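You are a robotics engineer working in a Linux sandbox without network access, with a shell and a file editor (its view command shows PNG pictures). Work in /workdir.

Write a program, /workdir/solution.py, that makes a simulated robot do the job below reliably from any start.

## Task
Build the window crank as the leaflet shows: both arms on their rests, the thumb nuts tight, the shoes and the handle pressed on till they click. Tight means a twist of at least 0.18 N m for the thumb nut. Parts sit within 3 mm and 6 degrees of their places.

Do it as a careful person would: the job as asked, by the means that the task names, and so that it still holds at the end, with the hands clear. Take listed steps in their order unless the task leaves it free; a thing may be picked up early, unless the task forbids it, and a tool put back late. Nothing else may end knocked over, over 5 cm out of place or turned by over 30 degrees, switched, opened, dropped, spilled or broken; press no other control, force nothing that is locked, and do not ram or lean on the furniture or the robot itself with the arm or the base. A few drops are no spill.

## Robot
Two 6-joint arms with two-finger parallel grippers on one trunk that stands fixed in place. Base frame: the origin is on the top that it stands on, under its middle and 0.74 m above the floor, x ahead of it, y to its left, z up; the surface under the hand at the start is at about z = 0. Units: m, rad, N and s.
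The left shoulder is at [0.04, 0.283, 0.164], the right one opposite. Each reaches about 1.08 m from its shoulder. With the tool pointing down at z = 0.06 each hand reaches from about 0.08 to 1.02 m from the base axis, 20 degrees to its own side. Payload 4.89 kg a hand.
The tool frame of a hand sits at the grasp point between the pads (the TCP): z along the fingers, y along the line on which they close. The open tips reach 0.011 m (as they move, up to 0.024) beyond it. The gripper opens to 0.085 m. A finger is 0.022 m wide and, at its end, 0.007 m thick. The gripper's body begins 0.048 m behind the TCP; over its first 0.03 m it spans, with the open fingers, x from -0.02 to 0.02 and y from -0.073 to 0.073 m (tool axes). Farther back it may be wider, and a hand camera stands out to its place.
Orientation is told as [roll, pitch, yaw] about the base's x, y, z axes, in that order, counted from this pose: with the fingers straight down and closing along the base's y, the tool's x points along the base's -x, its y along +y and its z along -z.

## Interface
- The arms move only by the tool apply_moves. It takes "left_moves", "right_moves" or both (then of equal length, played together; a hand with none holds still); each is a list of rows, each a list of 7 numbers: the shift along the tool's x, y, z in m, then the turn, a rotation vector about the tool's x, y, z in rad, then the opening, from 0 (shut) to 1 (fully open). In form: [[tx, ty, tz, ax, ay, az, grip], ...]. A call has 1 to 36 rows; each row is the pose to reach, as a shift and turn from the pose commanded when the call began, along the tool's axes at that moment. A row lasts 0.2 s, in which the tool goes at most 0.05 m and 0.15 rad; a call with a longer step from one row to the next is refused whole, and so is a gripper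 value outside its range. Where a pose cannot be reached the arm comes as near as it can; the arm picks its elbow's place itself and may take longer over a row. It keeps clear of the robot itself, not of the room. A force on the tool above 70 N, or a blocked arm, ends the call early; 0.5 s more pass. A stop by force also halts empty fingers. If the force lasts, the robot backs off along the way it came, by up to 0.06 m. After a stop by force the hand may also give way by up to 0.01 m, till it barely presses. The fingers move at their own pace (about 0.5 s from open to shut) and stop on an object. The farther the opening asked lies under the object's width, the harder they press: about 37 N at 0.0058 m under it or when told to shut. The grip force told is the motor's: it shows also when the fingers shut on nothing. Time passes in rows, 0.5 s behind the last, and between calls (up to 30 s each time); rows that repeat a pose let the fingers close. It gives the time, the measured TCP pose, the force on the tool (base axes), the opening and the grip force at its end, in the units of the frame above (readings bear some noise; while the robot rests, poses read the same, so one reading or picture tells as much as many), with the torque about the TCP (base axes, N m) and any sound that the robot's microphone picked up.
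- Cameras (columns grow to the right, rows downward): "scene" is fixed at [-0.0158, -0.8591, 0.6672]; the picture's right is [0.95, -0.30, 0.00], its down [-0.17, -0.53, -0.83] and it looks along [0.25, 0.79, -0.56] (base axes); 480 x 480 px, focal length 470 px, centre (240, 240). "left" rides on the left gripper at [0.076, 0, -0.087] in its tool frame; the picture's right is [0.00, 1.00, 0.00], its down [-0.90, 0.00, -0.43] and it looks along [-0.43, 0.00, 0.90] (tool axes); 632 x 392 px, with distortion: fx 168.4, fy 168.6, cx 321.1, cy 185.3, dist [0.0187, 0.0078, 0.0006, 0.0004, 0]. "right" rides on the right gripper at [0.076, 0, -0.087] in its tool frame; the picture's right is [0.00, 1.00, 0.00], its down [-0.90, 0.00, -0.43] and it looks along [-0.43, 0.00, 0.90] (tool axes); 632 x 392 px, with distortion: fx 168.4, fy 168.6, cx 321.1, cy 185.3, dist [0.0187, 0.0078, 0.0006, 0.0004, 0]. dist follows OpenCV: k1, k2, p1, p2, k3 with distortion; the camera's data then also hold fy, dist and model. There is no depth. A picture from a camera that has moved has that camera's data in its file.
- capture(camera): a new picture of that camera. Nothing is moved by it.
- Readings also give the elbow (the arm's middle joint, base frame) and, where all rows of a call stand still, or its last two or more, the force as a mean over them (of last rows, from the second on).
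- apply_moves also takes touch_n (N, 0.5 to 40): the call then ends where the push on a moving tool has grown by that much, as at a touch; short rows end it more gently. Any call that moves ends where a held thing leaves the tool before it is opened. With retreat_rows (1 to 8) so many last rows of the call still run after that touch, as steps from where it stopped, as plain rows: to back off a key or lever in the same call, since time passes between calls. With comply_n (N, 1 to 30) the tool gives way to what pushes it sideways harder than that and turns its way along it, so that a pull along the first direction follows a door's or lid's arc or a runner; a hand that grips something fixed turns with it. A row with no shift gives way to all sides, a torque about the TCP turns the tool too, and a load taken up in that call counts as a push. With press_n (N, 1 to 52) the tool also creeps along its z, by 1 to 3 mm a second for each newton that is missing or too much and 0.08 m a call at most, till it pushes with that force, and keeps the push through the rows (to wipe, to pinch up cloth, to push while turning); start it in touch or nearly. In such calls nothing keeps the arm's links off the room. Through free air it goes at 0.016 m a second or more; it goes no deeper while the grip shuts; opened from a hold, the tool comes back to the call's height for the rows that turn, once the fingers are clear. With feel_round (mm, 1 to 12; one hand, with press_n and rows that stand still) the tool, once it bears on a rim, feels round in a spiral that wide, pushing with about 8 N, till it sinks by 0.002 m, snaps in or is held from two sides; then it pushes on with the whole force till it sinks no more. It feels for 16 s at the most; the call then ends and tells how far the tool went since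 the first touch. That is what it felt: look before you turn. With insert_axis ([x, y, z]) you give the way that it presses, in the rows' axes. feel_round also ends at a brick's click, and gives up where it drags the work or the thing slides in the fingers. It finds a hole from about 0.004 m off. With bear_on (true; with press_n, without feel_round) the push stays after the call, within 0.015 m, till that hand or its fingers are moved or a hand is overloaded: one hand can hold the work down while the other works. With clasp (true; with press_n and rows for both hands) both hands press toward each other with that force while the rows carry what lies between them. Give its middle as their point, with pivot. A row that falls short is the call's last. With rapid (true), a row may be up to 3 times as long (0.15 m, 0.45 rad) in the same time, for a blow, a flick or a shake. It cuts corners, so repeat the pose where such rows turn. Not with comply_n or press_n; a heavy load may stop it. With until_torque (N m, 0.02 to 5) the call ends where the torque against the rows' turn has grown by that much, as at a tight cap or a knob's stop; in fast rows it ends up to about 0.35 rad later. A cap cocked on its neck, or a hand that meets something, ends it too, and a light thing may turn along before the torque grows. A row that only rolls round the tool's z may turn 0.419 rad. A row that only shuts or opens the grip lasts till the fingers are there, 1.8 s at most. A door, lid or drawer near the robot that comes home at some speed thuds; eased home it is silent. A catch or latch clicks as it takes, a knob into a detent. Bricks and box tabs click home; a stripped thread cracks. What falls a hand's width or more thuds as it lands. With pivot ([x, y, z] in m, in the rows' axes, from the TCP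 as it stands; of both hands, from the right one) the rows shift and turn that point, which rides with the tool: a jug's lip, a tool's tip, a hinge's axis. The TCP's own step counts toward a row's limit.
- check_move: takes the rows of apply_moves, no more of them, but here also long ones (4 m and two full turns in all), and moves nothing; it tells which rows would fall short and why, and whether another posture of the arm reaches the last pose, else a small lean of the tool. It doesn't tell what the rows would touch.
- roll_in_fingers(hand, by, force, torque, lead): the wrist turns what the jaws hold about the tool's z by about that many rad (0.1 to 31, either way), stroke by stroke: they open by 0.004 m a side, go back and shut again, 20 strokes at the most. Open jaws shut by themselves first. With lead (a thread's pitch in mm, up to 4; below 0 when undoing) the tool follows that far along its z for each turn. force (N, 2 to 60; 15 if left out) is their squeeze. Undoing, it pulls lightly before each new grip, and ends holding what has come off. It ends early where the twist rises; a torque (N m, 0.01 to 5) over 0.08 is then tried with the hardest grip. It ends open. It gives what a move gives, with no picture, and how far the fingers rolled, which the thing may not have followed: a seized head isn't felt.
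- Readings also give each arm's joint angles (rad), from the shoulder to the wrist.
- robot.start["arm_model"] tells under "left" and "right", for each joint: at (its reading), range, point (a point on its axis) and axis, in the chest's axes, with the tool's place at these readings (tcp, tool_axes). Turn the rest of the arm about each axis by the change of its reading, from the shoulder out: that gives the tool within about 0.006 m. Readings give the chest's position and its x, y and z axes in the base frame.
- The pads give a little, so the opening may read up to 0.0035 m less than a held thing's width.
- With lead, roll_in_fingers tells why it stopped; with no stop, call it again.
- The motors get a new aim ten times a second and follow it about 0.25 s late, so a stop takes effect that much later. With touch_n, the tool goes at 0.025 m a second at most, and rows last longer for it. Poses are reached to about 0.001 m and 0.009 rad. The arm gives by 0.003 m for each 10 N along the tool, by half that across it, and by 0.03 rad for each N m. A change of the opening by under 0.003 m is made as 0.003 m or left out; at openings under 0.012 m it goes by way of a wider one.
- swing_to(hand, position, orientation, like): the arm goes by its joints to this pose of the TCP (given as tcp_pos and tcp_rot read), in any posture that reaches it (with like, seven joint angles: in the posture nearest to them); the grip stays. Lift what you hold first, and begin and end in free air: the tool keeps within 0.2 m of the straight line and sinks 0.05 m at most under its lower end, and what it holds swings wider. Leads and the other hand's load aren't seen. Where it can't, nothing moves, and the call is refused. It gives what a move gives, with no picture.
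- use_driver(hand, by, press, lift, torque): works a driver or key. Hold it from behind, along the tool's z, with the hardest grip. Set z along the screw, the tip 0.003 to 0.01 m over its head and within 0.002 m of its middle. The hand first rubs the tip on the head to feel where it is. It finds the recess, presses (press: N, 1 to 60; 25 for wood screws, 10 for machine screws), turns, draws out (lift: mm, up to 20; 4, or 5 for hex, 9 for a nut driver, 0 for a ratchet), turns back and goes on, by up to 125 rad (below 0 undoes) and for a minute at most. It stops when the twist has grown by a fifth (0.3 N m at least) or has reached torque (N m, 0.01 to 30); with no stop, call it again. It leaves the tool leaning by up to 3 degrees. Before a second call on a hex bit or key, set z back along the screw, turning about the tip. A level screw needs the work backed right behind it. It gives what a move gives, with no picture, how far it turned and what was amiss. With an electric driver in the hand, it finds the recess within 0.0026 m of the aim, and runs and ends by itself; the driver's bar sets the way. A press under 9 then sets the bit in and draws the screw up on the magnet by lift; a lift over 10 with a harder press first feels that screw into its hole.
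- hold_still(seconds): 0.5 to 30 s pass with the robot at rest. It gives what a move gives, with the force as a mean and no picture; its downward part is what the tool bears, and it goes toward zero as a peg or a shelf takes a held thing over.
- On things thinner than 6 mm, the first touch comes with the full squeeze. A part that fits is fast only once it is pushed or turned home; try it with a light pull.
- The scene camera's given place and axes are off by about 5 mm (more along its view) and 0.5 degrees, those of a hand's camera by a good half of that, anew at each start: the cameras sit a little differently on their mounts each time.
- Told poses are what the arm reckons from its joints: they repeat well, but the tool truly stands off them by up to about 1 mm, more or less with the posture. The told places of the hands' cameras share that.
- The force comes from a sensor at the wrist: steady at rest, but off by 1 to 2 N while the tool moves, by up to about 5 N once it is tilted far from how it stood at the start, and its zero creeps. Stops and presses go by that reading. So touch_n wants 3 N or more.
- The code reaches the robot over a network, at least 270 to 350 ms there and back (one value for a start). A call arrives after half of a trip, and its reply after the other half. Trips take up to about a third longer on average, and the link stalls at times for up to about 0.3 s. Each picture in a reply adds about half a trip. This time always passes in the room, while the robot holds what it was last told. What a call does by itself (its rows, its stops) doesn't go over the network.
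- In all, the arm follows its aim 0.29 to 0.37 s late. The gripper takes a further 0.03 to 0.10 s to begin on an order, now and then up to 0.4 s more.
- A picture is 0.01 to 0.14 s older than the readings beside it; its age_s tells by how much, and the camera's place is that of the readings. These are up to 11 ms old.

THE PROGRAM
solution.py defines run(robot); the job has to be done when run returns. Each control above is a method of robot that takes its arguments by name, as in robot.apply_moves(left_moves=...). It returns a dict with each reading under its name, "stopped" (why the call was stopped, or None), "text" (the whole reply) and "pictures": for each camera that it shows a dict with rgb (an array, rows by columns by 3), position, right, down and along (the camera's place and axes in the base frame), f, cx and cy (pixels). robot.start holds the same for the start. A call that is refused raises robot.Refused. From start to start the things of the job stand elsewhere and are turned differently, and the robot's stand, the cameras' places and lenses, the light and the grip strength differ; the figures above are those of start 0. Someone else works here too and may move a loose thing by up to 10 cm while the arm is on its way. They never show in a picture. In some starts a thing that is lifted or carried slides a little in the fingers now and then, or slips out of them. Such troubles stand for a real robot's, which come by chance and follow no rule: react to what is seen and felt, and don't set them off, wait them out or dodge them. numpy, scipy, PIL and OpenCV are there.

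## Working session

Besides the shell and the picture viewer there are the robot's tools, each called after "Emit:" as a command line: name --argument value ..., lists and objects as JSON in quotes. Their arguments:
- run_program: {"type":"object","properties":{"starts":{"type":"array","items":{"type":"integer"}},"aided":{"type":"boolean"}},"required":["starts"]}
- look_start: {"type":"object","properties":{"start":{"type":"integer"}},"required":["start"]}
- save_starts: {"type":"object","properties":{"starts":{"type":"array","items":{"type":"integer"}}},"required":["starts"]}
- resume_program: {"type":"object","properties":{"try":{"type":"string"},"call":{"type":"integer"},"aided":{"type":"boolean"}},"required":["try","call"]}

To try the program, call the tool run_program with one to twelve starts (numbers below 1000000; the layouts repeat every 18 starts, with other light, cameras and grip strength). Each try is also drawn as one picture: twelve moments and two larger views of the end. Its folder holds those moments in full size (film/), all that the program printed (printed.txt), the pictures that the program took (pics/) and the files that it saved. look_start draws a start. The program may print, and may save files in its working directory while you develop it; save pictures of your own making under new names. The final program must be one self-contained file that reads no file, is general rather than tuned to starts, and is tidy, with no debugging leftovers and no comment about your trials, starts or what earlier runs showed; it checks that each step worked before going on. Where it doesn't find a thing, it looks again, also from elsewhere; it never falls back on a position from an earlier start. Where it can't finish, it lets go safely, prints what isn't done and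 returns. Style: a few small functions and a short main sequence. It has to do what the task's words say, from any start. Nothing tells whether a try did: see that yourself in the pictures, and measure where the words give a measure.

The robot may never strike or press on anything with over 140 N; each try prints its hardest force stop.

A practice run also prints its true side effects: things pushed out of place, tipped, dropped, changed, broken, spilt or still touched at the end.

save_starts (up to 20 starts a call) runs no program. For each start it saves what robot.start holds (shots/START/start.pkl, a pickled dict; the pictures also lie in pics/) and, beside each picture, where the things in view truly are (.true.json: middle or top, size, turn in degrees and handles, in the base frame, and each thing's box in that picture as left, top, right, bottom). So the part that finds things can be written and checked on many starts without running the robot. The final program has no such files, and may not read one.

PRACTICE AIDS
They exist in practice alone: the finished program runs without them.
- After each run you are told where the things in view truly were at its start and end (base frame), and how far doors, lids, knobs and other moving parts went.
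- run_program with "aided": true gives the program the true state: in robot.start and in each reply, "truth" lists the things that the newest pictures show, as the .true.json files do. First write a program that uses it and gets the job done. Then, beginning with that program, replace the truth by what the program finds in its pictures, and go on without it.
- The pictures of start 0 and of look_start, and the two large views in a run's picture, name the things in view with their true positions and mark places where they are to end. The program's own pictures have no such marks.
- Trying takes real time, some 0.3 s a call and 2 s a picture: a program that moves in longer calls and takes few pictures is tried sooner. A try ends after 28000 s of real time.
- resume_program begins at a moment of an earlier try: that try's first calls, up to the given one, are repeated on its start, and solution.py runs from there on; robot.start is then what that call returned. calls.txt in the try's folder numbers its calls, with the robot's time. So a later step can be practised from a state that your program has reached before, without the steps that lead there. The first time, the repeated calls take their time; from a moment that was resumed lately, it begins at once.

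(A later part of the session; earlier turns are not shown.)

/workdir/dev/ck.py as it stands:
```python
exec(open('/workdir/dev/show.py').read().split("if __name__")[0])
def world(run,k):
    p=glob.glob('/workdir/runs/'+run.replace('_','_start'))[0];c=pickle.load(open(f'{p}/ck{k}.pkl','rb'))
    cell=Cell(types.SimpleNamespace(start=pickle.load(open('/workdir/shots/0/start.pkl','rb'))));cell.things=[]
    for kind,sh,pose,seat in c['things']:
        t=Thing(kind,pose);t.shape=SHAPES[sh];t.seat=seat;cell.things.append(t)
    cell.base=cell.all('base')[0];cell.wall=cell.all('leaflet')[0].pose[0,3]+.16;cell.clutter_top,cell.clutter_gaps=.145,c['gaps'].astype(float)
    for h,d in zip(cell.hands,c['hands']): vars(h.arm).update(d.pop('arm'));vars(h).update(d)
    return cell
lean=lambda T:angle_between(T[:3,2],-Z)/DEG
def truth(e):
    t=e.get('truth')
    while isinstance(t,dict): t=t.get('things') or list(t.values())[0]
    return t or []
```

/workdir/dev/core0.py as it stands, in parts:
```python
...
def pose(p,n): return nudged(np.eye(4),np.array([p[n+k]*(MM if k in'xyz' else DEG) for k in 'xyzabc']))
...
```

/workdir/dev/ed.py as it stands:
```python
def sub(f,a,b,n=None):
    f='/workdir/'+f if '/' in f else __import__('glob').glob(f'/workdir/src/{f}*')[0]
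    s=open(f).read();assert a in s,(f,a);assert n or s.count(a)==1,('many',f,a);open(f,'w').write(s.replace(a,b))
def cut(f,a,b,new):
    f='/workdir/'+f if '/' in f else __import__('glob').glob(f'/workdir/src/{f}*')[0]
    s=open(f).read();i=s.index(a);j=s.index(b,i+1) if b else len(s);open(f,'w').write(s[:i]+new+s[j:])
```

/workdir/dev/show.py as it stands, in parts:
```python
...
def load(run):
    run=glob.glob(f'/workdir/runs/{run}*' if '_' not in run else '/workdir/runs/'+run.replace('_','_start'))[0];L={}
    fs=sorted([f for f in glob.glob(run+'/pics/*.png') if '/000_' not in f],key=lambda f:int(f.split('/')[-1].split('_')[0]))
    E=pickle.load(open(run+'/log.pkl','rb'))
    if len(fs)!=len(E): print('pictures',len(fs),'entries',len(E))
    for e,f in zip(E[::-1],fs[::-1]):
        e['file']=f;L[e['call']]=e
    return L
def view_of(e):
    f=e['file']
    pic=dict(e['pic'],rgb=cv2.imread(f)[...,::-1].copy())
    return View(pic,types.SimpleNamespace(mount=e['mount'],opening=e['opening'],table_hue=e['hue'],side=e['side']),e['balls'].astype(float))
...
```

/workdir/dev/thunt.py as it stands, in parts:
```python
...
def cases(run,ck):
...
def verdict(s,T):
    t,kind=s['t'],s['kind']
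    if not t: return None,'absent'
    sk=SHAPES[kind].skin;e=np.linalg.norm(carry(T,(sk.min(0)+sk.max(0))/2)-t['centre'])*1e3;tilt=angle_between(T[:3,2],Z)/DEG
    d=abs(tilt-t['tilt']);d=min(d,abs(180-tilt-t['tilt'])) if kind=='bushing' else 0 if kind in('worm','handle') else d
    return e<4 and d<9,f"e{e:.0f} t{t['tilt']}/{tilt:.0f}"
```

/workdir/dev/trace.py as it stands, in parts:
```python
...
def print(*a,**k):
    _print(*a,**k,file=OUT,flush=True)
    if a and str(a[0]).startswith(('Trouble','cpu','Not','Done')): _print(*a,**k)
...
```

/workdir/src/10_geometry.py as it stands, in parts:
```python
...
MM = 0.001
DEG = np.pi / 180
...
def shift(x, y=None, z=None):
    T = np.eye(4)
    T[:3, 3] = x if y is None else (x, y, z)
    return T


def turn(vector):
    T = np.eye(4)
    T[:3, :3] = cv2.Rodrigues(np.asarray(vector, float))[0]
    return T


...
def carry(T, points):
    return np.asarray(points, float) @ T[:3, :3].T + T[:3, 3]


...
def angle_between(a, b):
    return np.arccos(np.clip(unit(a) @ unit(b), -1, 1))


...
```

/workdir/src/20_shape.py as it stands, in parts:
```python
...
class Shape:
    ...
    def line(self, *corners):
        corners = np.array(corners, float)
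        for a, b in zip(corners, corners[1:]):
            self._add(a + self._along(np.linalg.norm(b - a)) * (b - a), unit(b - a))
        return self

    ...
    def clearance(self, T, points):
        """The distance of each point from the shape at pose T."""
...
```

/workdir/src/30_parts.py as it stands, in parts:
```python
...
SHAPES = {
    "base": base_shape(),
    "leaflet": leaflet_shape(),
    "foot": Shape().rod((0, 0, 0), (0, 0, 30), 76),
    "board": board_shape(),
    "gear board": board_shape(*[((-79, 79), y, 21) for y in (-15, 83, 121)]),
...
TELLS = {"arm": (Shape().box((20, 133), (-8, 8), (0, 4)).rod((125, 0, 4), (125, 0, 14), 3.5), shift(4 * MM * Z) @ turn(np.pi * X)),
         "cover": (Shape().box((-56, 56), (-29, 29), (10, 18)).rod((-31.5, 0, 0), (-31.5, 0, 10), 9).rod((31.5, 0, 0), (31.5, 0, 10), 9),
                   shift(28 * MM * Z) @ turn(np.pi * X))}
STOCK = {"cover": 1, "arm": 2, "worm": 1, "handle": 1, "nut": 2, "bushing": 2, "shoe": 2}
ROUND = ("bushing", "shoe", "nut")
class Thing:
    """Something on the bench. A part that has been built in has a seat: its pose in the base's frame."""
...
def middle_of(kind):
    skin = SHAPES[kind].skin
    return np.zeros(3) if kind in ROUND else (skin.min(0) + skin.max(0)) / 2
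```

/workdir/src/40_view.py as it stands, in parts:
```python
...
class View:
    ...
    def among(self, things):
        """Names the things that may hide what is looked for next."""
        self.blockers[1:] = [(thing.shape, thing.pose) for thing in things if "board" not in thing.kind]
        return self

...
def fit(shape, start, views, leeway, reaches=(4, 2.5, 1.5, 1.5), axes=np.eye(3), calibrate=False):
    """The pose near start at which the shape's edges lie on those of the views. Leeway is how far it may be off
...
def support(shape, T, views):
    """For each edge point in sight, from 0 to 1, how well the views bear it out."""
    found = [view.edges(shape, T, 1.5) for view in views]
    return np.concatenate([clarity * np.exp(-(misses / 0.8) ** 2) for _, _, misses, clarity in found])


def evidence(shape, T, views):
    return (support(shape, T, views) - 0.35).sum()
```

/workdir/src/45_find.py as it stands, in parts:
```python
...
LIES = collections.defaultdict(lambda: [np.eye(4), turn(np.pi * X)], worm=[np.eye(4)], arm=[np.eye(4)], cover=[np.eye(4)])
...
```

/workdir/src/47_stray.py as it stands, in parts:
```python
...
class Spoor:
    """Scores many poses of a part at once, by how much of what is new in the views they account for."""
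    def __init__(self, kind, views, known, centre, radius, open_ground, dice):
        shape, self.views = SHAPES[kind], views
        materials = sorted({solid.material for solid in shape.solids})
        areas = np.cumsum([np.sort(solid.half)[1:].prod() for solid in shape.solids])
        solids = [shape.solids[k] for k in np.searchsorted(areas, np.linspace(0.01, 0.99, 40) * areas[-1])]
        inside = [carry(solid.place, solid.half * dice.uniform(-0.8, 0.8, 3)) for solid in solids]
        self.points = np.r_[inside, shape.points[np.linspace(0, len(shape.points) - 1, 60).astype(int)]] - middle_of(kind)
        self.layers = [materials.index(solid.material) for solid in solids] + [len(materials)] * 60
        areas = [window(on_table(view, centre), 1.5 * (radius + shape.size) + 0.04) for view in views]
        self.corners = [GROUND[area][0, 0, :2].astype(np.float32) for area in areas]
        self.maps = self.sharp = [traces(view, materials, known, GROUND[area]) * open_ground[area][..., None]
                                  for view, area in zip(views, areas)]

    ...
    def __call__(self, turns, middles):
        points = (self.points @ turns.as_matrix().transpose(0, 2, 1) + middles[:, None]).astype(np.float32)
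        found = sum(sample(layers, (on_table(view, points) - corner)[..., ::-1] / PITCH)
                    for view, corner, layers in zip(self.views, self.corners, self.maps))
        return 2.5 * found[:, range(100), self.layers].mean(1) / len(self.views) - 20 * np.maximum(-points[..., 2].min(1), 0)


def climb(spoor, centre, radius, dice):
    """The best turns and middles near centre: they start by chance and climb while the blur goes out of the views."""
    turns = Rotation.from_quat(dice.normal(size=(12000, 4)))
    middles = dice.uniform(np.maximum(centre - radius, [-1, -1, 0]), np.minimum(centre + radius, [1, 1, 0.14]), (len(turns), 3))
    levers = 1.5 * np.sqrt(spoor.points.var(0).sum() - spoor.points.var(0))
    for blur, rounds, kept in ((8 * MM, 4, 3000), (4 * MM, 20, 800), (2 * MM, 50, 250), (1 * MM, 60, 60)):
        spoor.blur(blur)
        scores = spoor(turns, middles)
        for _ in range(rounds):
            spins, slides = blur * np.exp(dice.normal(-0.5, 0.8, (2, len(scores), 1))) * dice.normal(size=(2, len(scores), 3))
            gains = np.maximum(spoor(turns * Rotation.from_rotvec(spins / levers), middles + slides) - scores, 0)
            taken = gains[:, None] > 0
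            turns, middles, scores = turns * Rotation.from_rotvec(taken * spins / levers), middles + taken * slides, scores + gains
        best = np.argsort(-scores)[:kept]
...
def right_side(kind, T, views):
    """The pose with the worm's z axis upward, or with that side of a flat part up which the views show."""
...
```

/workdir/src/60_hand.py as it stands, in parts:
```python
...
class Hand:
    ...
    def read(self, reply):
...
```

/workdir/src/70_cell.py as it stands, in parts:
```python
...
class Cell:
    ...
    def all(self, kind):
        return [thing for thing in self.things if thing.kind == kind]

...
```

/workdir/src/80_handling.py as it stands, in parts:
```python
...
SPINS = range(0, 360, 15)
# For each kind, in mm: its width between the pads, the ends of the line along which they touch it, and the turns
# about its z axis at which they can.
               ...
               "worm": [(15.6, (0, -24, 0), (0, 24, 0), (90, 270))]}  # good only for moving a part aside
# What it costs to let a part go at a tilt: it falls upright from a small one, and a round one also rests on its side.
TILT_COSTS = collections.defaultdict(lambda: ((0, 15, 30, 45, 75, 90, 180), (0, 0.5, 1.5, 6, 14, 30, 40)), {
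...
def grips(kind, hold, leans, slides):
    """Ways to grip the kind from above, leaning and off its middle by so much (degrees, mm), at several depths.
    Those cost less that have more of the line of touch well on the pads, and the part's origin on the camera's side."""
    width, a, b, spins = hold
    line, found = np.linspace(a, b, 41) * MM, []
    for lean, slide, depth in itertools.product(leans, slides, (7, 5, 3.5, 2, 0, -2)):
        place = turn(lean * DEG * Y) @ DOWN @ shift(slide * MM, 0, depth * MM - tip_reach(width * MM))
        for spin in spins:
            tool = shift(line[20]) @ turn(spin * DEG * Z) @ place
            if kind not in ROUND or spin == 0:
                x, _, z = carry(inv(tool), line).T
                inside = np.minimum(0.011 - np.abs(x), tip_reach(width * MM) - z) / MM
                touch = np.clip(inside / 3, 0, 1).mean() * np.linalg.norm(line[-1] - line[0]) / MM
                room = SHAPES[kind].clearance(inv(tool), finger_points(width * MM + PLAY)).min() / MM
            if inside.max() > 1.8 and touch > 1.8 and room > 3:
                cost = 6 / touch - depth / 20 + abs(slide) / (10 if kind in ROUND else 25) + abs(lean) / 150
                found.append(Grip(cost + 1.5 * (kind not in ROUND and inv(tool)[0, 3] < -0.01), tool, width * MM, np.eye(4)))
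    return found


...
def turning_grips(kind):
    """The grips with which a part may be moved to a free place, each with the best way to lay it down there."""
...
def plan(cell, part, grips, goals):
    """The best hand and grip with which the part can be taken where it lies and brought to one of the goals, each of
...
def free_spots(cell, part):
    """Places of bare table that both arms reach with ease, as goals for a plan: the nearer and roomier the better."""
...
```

View /tmp/a.png

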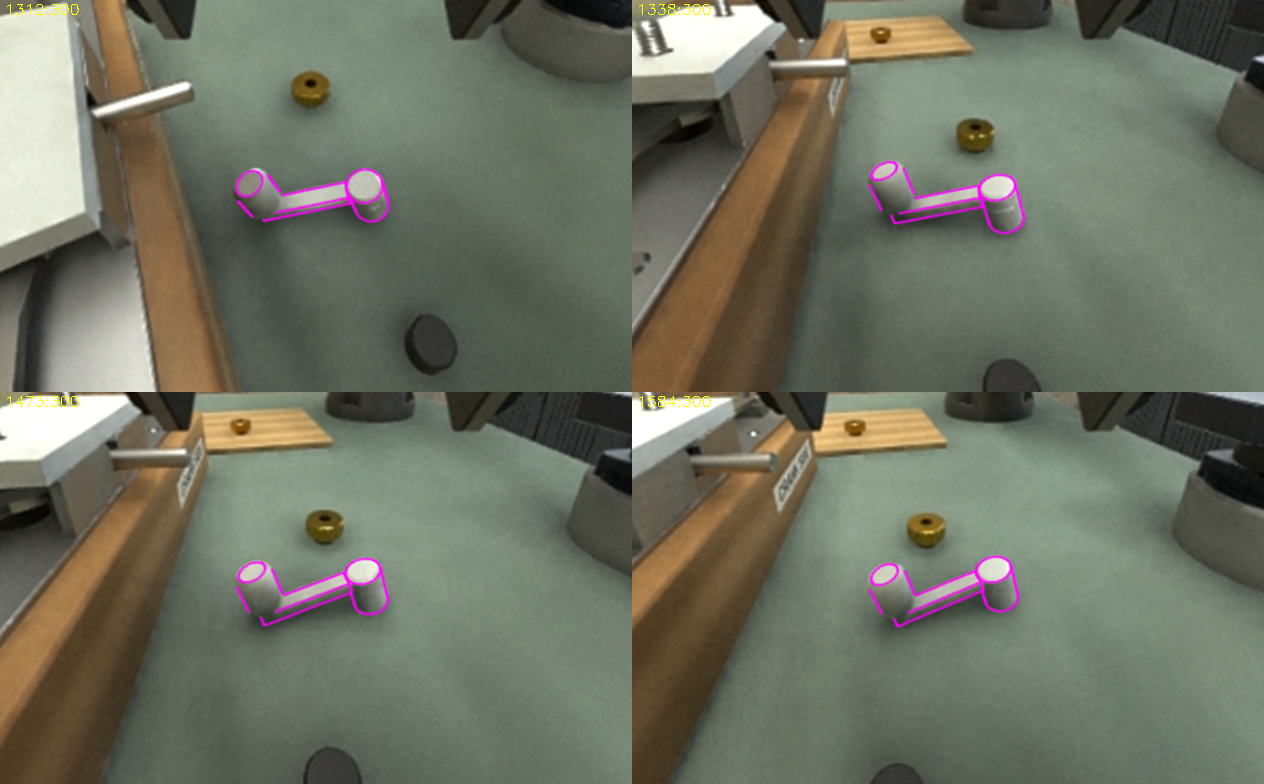

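```bash
cd /workdir && cat dev/thunt.py dev/ed.py; cat src/45_find.py | sed -n 1,200p; grep -n "HUNT \(nut\|shoe\)" runs/040_start124/trace.txt | cut -c1-140
```

```text
exec(open('/workdir/dev/ck.py').read())
def cases(run,ck):
    L=load(run);cs=sorted(L);og=world(*ck).clutter_gaps>.01
    for i,c in enumerate(cs):
        for s in L[c].get('stray',[]):
            es=[L[k] for k in cs[i-s['n']+1:i+1]];known=[]
            for kind,sh,pose in s['known']:
                t=Thing(kind,pose);t.shape=SHAPES[sh];known.append(t)
            tr=[t for e in es for t in truth(e) if s['kind'] in t['name'] and 'board' not in t['name'] and all(np.linalg.norm(t['centre']-k.middle)>.012 for k in known if k.kind==s['kind'])]
            t=min(tr,key=lambda t:np.linalg.norm(t['centre']-s['centre'])) if tr else None
            if t and np.abs(t['centre']-s['centre'])[:2].max()>s['radius']+.03: t=None
            yield dict(s,call=c,es=es,known=known,t=t,og=og,run=run)
def verdict(s,T):
    t,kind=s['t'],s['kind']
    if not t: return None,'absent'
    sk=SHAPES[kind].skin;e=np.linalg.norm(carry(T,(sk.min(0)+sk.max(0))/2)-t['centre'])*1e3;tilt=angle_between(T[:3,2],Z)/DEG
    d=abs(tilt-t['tilt']);d=min(d,abs(180-tilt-t['tilt'])) if kind=='bushing' else 0 if kind in('worm','handle') else d
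    return e<4 and d<9,f"e{e:.0f} t{t['tilt']}/{tilt:.0f}"
def sub(f,a,b,n=None):
    f='/workdir/'+f if '/' in f else __import__('glob').glob(f'/workdir/src/{f}*')[0]
    s=open(f).read();assert a in s,(f,a);assert n or s.count(a)==1,('many',f,a);open(f,'w').write(s.replace(a,b))
def cut(f,a,b,new):
    f='/workdir/'+f if '/' in f else __import__('glob').glob(f'/workdir/src/{f}*')[0]
    s=open(f).read();i=s.index(a);j=s.index(b,i+1) if b else len(s);open(f,'w').write(s[:i]+new+s[j:])
# ---------------------------------------------------------------- finding things

PITCH = 2 * MM
GROUND = np.stack(np.meshgrid(np.arange(-0.04, 0.66, PITCH), np.arange(-1, 1, PITCH), 0, indexing="ij"), -1)[:, :, 0]
# The height of each kind's origin as it usually lies, and the height of the outline that it shows from above.
HEIGHTS = {"base": (0, 64), "leaflet": (0, 5), "board": (0, 9), "worm": (25, 25), "arm": (21, 25), "cover": (7, 25),
           "handle": (18, 18), "bushing": (12, 13), "shoe": (12, 12), "nut": (15, 15)}
# The heights on which each kind can lie level.
RESTS = collections.defaultdict(lambda: (0, 9), worm=(0, 9, 17.2), arm=(0, 9, 21))
# The ways in which each kind can lie there: either side up, and the handle also propped on its socket or its knob.
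LIES = collections.defaultdict(lambda: [np.eye(4), turn(np.pi * X)], worm=[np.eye(4)], arm=[np.eye(4)], cover=[np.eye(4)])
LIES["handle"] += [turn(17.5 * DEG * Y) @ turn(-90 * DEG * X), turn(-23.5 * DEG * Y) @ turn(90 * DEG * X)]
YAWS = {"base": range(0, 180, 3), "board": range(0, 180, 3), "leaflet": range(-111, -68, 3)}  # the leaflet faces the robot
LEAFLET_FOOT = Shape("grey").box((-210, 210), (0, 24), (0, 1)).made_of("any").box((-215, 215), (24, 50), (0, 1))


@functools.cache
def stencils(kind):
    """Filters, one per material, that answer to the kind's top view, for each way that it may lie;
    also their stride on the ground grid and their radius."""
    shape = LEAFLET_FOOT if kind == "leaflet" else SHAPES[kind]
    middle = (shape.skin.min(0) + shape.skin.max(0)) / 2 * [1, 1, 0]
    stride = 1 if kind in STOCK else 3
    radius = int(np.linalg.norm((shape.skin - middle)[:, :2], axis=1).max() / PITCH / stride) + 7
    steps = np.arange(-radius, radius + 1) * PITCH * stride
    points = np.stack(np.meshgrid(steps, steps, -1, indexing="ij"), -1).reshape(-1, 3)
    found = []
    for lie in np.array(LIES[kind][:4 if kind == "handle" else 1]) @ shift(-middle):
        labels, filters = np.full(len(points), "", object), {}
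        for solid, hidden in zip(shape.solids, shape.hides(lie, points, 1e3 * Z, 0)):
            labels[hidden] = solid.material
        for material in set(labels) - {"", "any"}:
            inside = (labels == material).reshape(len(steps), -1)
            gaps = cv2.distanceTransform((~inside).astype(np.uint8), cv2.DIST_L2, 5)
            around = (gaps > 1.5 / stride) & (gaps < 1.5 + 4 / stride) & (labels != "any").reshape(gaps.shape)
            filters[material] = (inside / inside.sum() - around / around.sum()).astype(np.float32)
        for yaw in YAWS.get(kind, [0] if kind in ROUND else range(0, 360, 6)):
            spin = cv2.getRotationMatrix2D((radius, radius), yaw, 1)
            found.append((turn(yaw * DEG * Z) @ lie, {m: cv2.warpAffine(f, spin, f.shape) / len(filters) for m, f in filters.items()}))
    return found, stride, steps[-1]


def window(centre, radius):
    return tuple(slice(max(0, int((c - radius - low) / PITCH)), max(1, int((c + radius - low) / PITCH)))
                 for c, low in zip(centre[:2], GROUND[0, 0]))


def top_view(view, points, known, margin=3 * MM):
    """The materials that the view shows at a grid of points, and where it shows them rather than the known things."""
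    rays = points.reshape(-1, 3) - view.eye
    seen = view.among(()).sees(view.eye + rays)
    for thing in known:
        seen[seen] = ~view.hidden_by(thing.shape, thing.pose, view.eye - rays[seen] * view.eye[2] / rays[0, 2], margin)
    seen, pixels = seen.reshape(points.shape[:2]), view.project(points)
    return {name: np.where(seen, sample(image, pixels), np.float32(0.3)) for name, image in view.materials.items()}, seen


def sighting(kind, view, known, centre, radius, open_ground):
    """The pose within radius of centre at which the view looks most like the kind, after its score from 0 to 1."""
    origin, face = np.array(HEIGHTS[kind]) * MM
    lies, stride, rim = stencils(kind)
    points, allowed = (grid[window(centre, radius + rim)][::stride, ::stride] for grid in (GROUND, open_ground))
    points = points + face * Z
    if min(points.shape) == 0:
        return 0, None
    maps, _ = top_view(view, points, [thing for thing in known if "board" not in thing.kind])
    allowed = allowed & (np.linalg.norm((points - centre)[..., :2], axis=2) < radius)
    best = 0, None
    for lie, filters in lies:
        scores = allowed * sum(cv2.filter2D(maps[m] - 0.3, -1, f, borderType=cv2.BORDER_CONSTANT) for m, f in filters.items())
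        if scores.max() > best[0]:
            best = scores.max(), shift(points.reshape(-1, 3)[scores.argmax()] + (origin - face) * Z) @ lie
    return best


def meeting_point(views, points):
    """The point nearest to the rays from each view's eye through its point."""
    squares = [np.eye(3) - np.outer(*[unit(point - view.eye)] * 2) for view, point in zip(views, points)]
    return np.linalg.solve(sum(squares) + 1e-3 * np.eye(3), sum(S @ p for S, p in zip(squares, points)) + 1e-3 * points[0])


def refined(shape, poses, views, tilt):
    """The best of the poses after fitting, each free to tilt by about so many degrees."""
    for reaches, kept in (((5,), 30), ((3,), 8), ((3, 2, 1.5, 1.5), 1)):
        poses = [fit(shape, T, views, (4, 4, 4, tilt, tilt, 15), reaches) for T in poses]
        poses = sorted(poses, key=lambda T: -evidence(shape, T, views))[:kept]
    return poses[0]


def resting(kind, poses):
    """The poses, set down on each of the heights on which the kind can lie."""
    return [shift(0, 0, rest * MM - lowest(SHAPES[kind], T)) @ T for T in poses for rest in RESTS[kind]]


def measure(kind, views, sighted):
    """The full pose of a part from close views and the poses at which they sighted it. A part is taken to lie
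    level, on the table or on its board, unless the views speak clearly for a lean."""
    shape, middle = SHAPES[kind], middle_of(kind)
    centre = shift(meeting_point(views, [carry(T, middle) for T in sighted]))
    spins = [0] if kind in ROUND else [np.arctan2(T[1, 0], T[0, 0]) + a for T in sighted for a in (0, np.pi)]
    levels = [[centre @ turn(spin * Z) @ lie @ shift(-middle) for spin in spins] for lie in LIES[kind]]
    levels = resting(kind, [refined(shape, resting(kind, poses), views, 0.01) for poses in levels])
    level = max((fit(shape, T, views, (3, 3, 0.3, 0.01, 0.01, 5)) for T in levels), key=lambda T: evidence(shape, T, views))
    tilts = (25, 55, 90, 125, 155) if kind in ROUND else (10, 22)
    turns = [turn(tilt * DEG * heading(a)) for tilt in tilts for a in np.arange(0, 360, 30) * DEG]
    lies = [np.eye(4)] if kind in ROUND else [shift(-carry(T, middle)) @ T for T in (level, sighted[0])]
    leaning = refined(shape, resting(kind, [centre @ R @ lie for R in turns for lie in lies]), views, 15)
    gain = (evidence(shape, leaning, views) - evidence(shape, level, views)) / max(len(support(shape, level, views)), 1)
    return leaning if gain > 0.09 and (kind not in ROUND or abs(leaning[2, 2]) < np.cos(7 * DEG)) else level


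def lowest(shape, T):
    return carry(T, shape.skin)[:, 2].min()
10: #378 HUNT nut True b[-235.7 -121.1   22.4] 18s ERR[0.3 0.2 0.2] t90/90
29: #472 HUNT nut True b[ -9.7 -26.3 111.4] 21s ERR[3.7 2.5 2.4] t0/94
36: #507 HUNT nut True b[   4.9 -115.7   13.2] 20s ERR[-0.   0.1  0.1] t90/91
50: #572 HUNT nut True b[-73.1  -7.9  93.1] 21s ERR[-0.2  0.5 -1.3] t0/0
57: #607 HUNT nut True b[ -83.2 -118.9   11.7] 20s ERR[ 0.6  0.3 -0.8] t0/1
66: #644 HUNT nut True b[ 14.   -6.9 105.7] 20s ERR[-0.  -0.7 -0.3] t180/178
73: #682 HUNT nut True b[  37.6 -114.5   12.5] 21s ERR[-0.   0.2 -0.6] t90/90
93: #775 HUNT shoe False b[ 52.6 -17.4  71.4] 18s ERR[ 167.3 -306.6   64.4] t0/93
103: #820 HUNT shoe True b[ 16.1   8.3 108.1] 18s ERR[1.  0.3 0. ] t0/92
110: #854 HUNT shoe True b[ -50.1 -116.     8.9] 17s ERR[ 0.4  0.2 -0.4] t86/85
124: #919 HUNT shoe True b[-174.5  -86.6    9.5] 17s ERR[ 0.8 -0.4  0. ] t86/85
138: #980 HUNT shoe True b[-41.3 -17.5 109.5] 18s ERR[-1.7 -1.   1.3] t0/90
145: #1010 HUNT shoe True b[-42.1 -16.4 108.5] 17s ERR[-0.3 -0.1  0.1] t0/83
153: #1043 HUNT shoe True b[-111.4 -113.8    8.7] 17s ERR[-0.4  0.2 -0.8] t86/86
```

```bash
cd /workdir && cat > /tmp/h2.py <<'E'
exec(open('/workdir/dev/thunt.py').read())
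def variant(kind, views, known, centre, radius, open_ground, dice):
    spoor, shape, middle = Spoor(kind, views, known, centre, radius, open_ground, dice), SHAPES[kind], middle_of(kind)
    turns, middles = climb(spoor, centre, radius, dice)
    poses = [shift(place) @ turn(vector) @ shift(-middle) for vector, place in zip(turns.as_rotvec(), middles)]
    poses += [T @ turn(np.pi * X) for T in poses[:20]]
    lev=[shift(place)@lie for place in middles[:10] for lie in LIES[kind]]
    views = [view.among(known) for view in views];out=[]
    for name,poses,lw in (('free',poses,(2,2,2,6,6,6)),('level',lev,(3,3,3,1,1,1))):
      for reaches, kept in (((4,), 15), ((3, 2, 1.5), 1)):
        poses = np.array([fit(shape, T, views, lw, reaches) for T in poses])
        s0 = spoor(Rotation.from_matrix(poses[:, :3, :3]), poses[:, :3, :3] @ middle + poses[:, :3, 3]);scores=s0.copy()
        for k, T in enumerate(poses):
            found, inside = support(shape, T, views), carry(T, spoor.points[:40] + middle) + MM * Z
            scores[k] += 2 * found.sum() / max(len(found), 0.4 * len(views) * len(shape.points))
            scores[k] -= sum(np.mean(thing.shape.clearance(thing.pose, inside) == 0) for thing in known)
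        k=scores.argmax();poses = poses[np.argsort(-scores)[:kept]]
      out.append((name,scores[k],s0[k],evidence(shape,poses[0],views)/len(views),poses[0]))
    return out
for run,ck in (('040_124',('037_124',7)),('038_118',('037_118',1))):
  for s in cases(run,ck):
    if s['kind'] in ROUND and s['n']>3:
        vs=[view_of(e) for e in s['es']]
        r=variant(s['kind'],vs,s['known'],s['centre'],s['radius'],s['og'],np.random.default_rng(0))
        print(s['call'],s['kind'],*[f"| {n} {a:.2f} {b:.2f} ev{ev:.0f} {verdict(s,T)}" for n,a,b,ev,T in r],flush=True)
E
./py /tmp/h2.py
```

```text
pictures 340 entries 339
378 nut | free 2.53 1.47 ev36 (np.True_, 'e0 t90/90') | level 1.83 1.16 ev-3 (np.False_, 'e5 t90/6')
472 nut | free 1.68 1.08 ev-8 (np.False_, 'e5 t0/94') | level 2.36 0.94 ev59 (np.True_, 'e1 t0/1')
507 nut | free 2.17 1.28 ev20 (np.True_, 'e0 t90/90') | level 1.59 1.01 ev-13 (np.False_, 'e5 t90/174')
572 nut | free 2.35 1.05 ev49 (np.True_, 'e1 t0/6') | level 2.43 1.05 ev56 (np.True_, 'e1 t0/0')
607 nut | free 2.65 1.40 ev45 (np.True_, 'e1 t0/1') | level 2.64 1.40 ev45 (np.True_, 'e1 t0/1')
644 nut | free 2.15 1.12 ev29 (np.False_, 'e7 t180/3') | level 2.11 1.11 ev26 (np.True_, 'e1 t180/179')
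682 nut | free 2.44 1.42 ev32 (np.True_, 'e1 t90/90') | level 1.70 1.09 ev-10 (np.False_, 'e4 t90/173')
775 shoe | free -0.65 0.35 ev0 (None, 'absent') | level -0.74 0.26 ev0 (None, 'absent')
820 shoe | free 1.71 1.08 ev-3 (np.False_, 'e1 t0/92') | level 2.24 1.00 ev27 (np.True_, 'e1 t0/1')
854 shoe | free 1.67 0.98 ev-1 (np.True_, 'e0 t86/88') | level 1.62 0.89 ev1 (np.False_, 'e1 t86/9')
919 shoe | free 1.70 1.02 ev-1 (np.True_, 'e1 t86/84') | level 1.68 0.93 ev2 (np.False_, 'e2 t86/6')
980 shoe | free 1.85 1.21 ev-4 (np.False_, 'e2 t0/90') | level 2.41 1.20 ev19 (np.True_, 'e1 t0/0')
1010 shoe | free 1.90 1.33 ev-7 (np.False_, 'e1 t0/91') | level 2.53 1.26 ev24 (np.True_, 'e0 t0/1')
1043 shoe | free 2.29 1.08 ev30 (np.True_, 'e1 t86/86') | level 1.91 1.06 ev8 (np.False_, 'e1 t86/3')
pictures 122 entries 121
257 bushing | free 2.71 1.24 ev51 (np.True_, 'e1 t180/177') | level 2.66 1.20 ev51 (np.True_, 'e1 t180/3')
297 bushing | free 2.98 1.46 ev48 (np.True_, 'e1 t180/178') | level 2.95 1.43 ev48 (np.True_, 'e1 t180/179')
330 bushing | free 2.83 1.40 ev57 (None, 'absent') | level 2.82 1.39 ev57 (None, 'absent')
367 bushing | free 2.92 1.41 ev48 (np.True_, 'e1 t180/177') | level 2.89 1.38 ev48 (np.True_, 'e1 t180/2')
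400 bushing | free 2.88 1.40 ev60 (np.True_, 'e0 t180/179') | level 2.86 1.39 ev60 (np.True_, 'e0 t180/179')
438 bushing | free 2.78 1.48 ev46 (np.True_, 'e1 t0/179') | level 2.75 1.46 ev47 (np.True_, 'e1 t0/180')
475 bushing | free 2.80 1.40 ev42 (np.True_, 'e1 t0/180') | level 2.77 1.36 ev42 (np.True_, 'e1 t0/180')
512 bushing | free 2.89 1.49 ev54 (np.True_, 'e2 t0/179') | level 2.88 1.49 ev54 (np.True_, 'e2 t0/179')
```

```bash
cd /workdir && python3 - <<'E'
exec(open('dev/ed.py').read())
sub('47','''        shape, self.views = SHAPES[kind], views
''','''        shape, self.kind, self.views, self.known = SHAPES[kind], kind, views, known
''')
sub('47','''- 20 * np.maximum(-points[..., 2].min(1), 0)

''','''- 20 * np.maximum(-points[..., 2].min(1), 0)

    def best(self, poses, leeway):
        """The best of the poses once they are fitted to the edges, after its score. None may lie within a known thing."""
        shape, middle, views = SHAPES[self.kind], middle_of(self.kind), [view.among(self.known) for view in self.views]
        for reaches, kept in (((4,), 15), ((3, 2, 1.5), 1)):
            poses = np.array([fit(shape, T, views, leeway, reaches) for T in poses])
            scores = self(Rotation.from_matrix(poses[:, :3, :3]), poses[:, :3, :3] @ middle + poses[:, :3, 3])
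            for k, T in enumerate(poses):
                found, inside = support(shape, T, views), carry(T, self.points[:40] + middle) + MM * Z
                scores[k] += 2 * found.sum() / max(len(found), 0.4 * len(views) * len(shape.points))
                scores[k] -= sum(np.mean(thing.shape.clearance(thing.pose, inside) == 0) for thing in self.known)
            poses = poses[np.argsort(-scores)[:kept]]
        return scores.max(), poses[0]

''')
cut('47','    spoor, shape, middle = Spoor(',None,'''    spoor = Spoor(kind, views, known, centre, radius, open_ground, dice)
    turns, middles = climb(spoor, centre, radius, dice)
    poses = [shift(place) @ turn(vector) @ shift(-middle_of(kind)) for vector, place in zip(turns.as_rotvec(), middles)]
    if kind in TELLS:
        poses = [T if T[2, 2] > 0 else T @ TELLS[kind][1] for T in poses]
    else:
        poses += [T @ turn(np.pi * X) for T in poses[:20]]
    found = [spoor.best(poses, (2, 2, 2, 6, 6, 6))]
    if kind in ROUND:
        found.append(spoor.best([shift(place) @ lie for place in middles[:10] for lie in LIES[kind]], (3, 3, 3, 1, 1, 1)))
    score, T = max(found, key=lambda pair: pair[0])
    return score, right_side(kind, T, [view.among(known) for view in views])


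''')
cut('80','# For each kind, in mm: its width','# What it costs','''# A hold, in mm: the part's width between the pads and the ends of the line along which they touch it. Then the turns
# about the part's z and y axes at which they can.
Hold = collections.namedtuple("Hold", "width a b spins rolls", defaults=[(0,)])
HOLDS = {"worm": Hold(9.4, (0, -38, 0), (0, -64, 0), (90, 270)),
         "arm": Hold(16.2, (36, 0, 3.6), (66, 0, 3.6), (0, 180)),
         "cover": Hold(58.3, (-54, 0, 14), (54, 0, 14), (0, 180)),
         "handle": Hold(6.1, (13, -18.25, 0), (35, -18.25, 0), (0, 180)),
         "bushing": Hold(21.5, (0, 0, -6), (0, 0, 6), SPINS),
         "shoe": Hold(17.8, (0, 0, -7), (0, 0, 6.5), SPINS),
         "nut": Hold(25.6, (0, 0, -5), (0, 0, 5), SPINS)}
# These are good only for moving a part aside.
OTHER_HOLDS = {"handle": [Hold(18.7, (0, 0, 0), (0, -13, 0), (90, 270), (0, -45, 45, 90)),
                          Hold(18.9, (53, -28, 0), (53, -43, 0), (90, 270), (0, -45, 45, 90))],
               "arm": [Hold(16.2, (66, 0, 2), (130, 0, 2), (0, 180))],
               "cover": [Hold(58.3, (-54, 0, 10), (54, 0, 10), (0, 180))],
               "worm": [Hold(15.6, (0, -24, 0), (0, 24, 0), (90, 270))]}
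''')
sub('80','''    width, a, b, spins = hold
''','''    width, a, b, spins, rolls = hold
''')
sub('80','''        for spin in spins:
            tool = shift(line[20]) @ turn(spin * DEG * Z) @ place
''','''        for spin, roll in itertools.product(spins, rolls):
            tool = shift(line[20]) @ turn(roll * DEG * Y) @ turn(spin * DEG * Z) @ place
''')
E
cat dev/core.py | head; cat > /tmp/h3.py <<'E'
exec(open('/workdir/dev/ck.py').read())
import time
L=load('040_124');t=time.time();g=turning_grips('handle');print(len(g),time.time()-t)
for c in (1312,1338,1473,1584):
    cell=world('037_124',7);e=L[c]
    cell.things=[t for t in cell.things if t.kind not in STOCK]+[Thing(k,T) for k,T in e['things'] if k in STOCK]
    part=cell.all('handle')[0];part.pose=e['fits'][-1][1]
    t=time.time();w=plan(cell,part,g,free_spots(cell,part))
    print(c,w and (w.hand.side,round(w.grip.cost,1),w.grip.width,lean(part.pose@w.grip.tool),lean(w.goal@w.grip.tool),w.goal[:3,3]*1e3,angle_between(w.goal[:3,2],Z)/DEG),time.time()-t)
E
./py /tmp/h3.py
```

```text
import os,gc,glob,pickle,sys,time,types
for f in sorted(glob.glob('/workdir/src/*.py')): exec(compile(open(f).read(),f,'exec'))
NAMES={'crank operator base':'base','gear parts board':'gear board','worm parts board':'worm board','worm shaft':'worm','gear arm':'arm','gear cover':'cover','crank handle':'handle','slide shoe':'shoe','thumb nut':'nut','bushing':'bushing','leaflet':'leaflet'}
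def data(s,cal=True):
    gc.collect()
    d=pickle.load(open(glob.glob(f'/workdir/runs/00[78]_start{s}/data.pkl')[0],'rb'))
    H={k:types.SimpleNamespace(side=k,mount=MOUNT.copy(),arm=Arm(d['start'],k),table_hue=None) for k in('left','right')}
    for e in d['log']:
        h=H[e['side']];h.opening=e['opening']
        if h.table_hue is None: h.table_hue=table_hue(e['pic']['rgb'])
pictures 340 entries 339
8498 2.1104323863983154
1312 ('left', np.float64(10.2), 0.0189, np.float64(1.7136670709780182), np.float64(0.0), array([144.2,  67.9,   2.9]), np.float64(90.0)) 1.4646010398864746
1338 ('left', np.float64(10.0), 0.0189, np.float64(1.5857200755388186), np.float64(0.0), array([144.2,  67.9,   2.9]), np.float64(90.0)) 1.4794702529907227
1473 ('left', np.float64(10.0), 0.0189, np.float64(1.1131069705547345), np.float64(0.0), array([144.2,  67.9,   2.9]), np.float64(90.0)) 1.5497596263885498
1584 ('left', np.float64(4.0), 0.0189, np.float64(34.288092840093704), np.float64(44.999999999999986), array([137.7,  14. ,   9.5]), np.float64(14.999999999999995)) 0.8484015464782715
```

```bash
cd /workdir && cat >> /tmp/h3.py <<'E'
print('iterate')
for c in (1312,1473):
  for seed in range(3):
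    cell=world('037_124',7);e=L[c];cell.dice=np.random.default_rng(seed)
    cell.things=[t for t in cell.things if t.kind not in STOCK]+[Thing(k,T) for k,T in e['things'] if k in STOCK]
    part=cell.all('handle')[0];part.pose=e['fits'][-1][1];o=[]
    for k in range(4):
        w=plan(cell,part,g,free_spots(cell,part))
        if not w: o.append(None);break
        part.pose=w.goal;tilt=angle_between(w.goal[:3,2],Z)/DEG;o.append(f"{w.hand.side} {w.goal[:2,3]*1e3} t{tilt:.0f}")
        if tilt<31 or tilt>149: break
    print(c,o)
E
./py /tmp/h3.py | tail -7
```

```text
iterate
1312 ['left [144.2  67.9] t90', 'left [125.9  46.6] t15']
1312 ['left [144.2  67.9] t90', 'left [125.9  46.6] t15']
1312 ['left [144.2  67.9] t90', 'left [125.9  46.6] t15']
1473 ['left [144.2  67.9] t90', 'left [125.9  46.6] t15']
1473 ['left [144.2  67.9] t90', 'left [125.9  46.6] t15']
1473 ['left [144.2  67.9] t90', 'left [125.9  46.6] t15']
```

```bash
cd /workdir && ./mk
```

```text
RESUME=None
STOP=99
```

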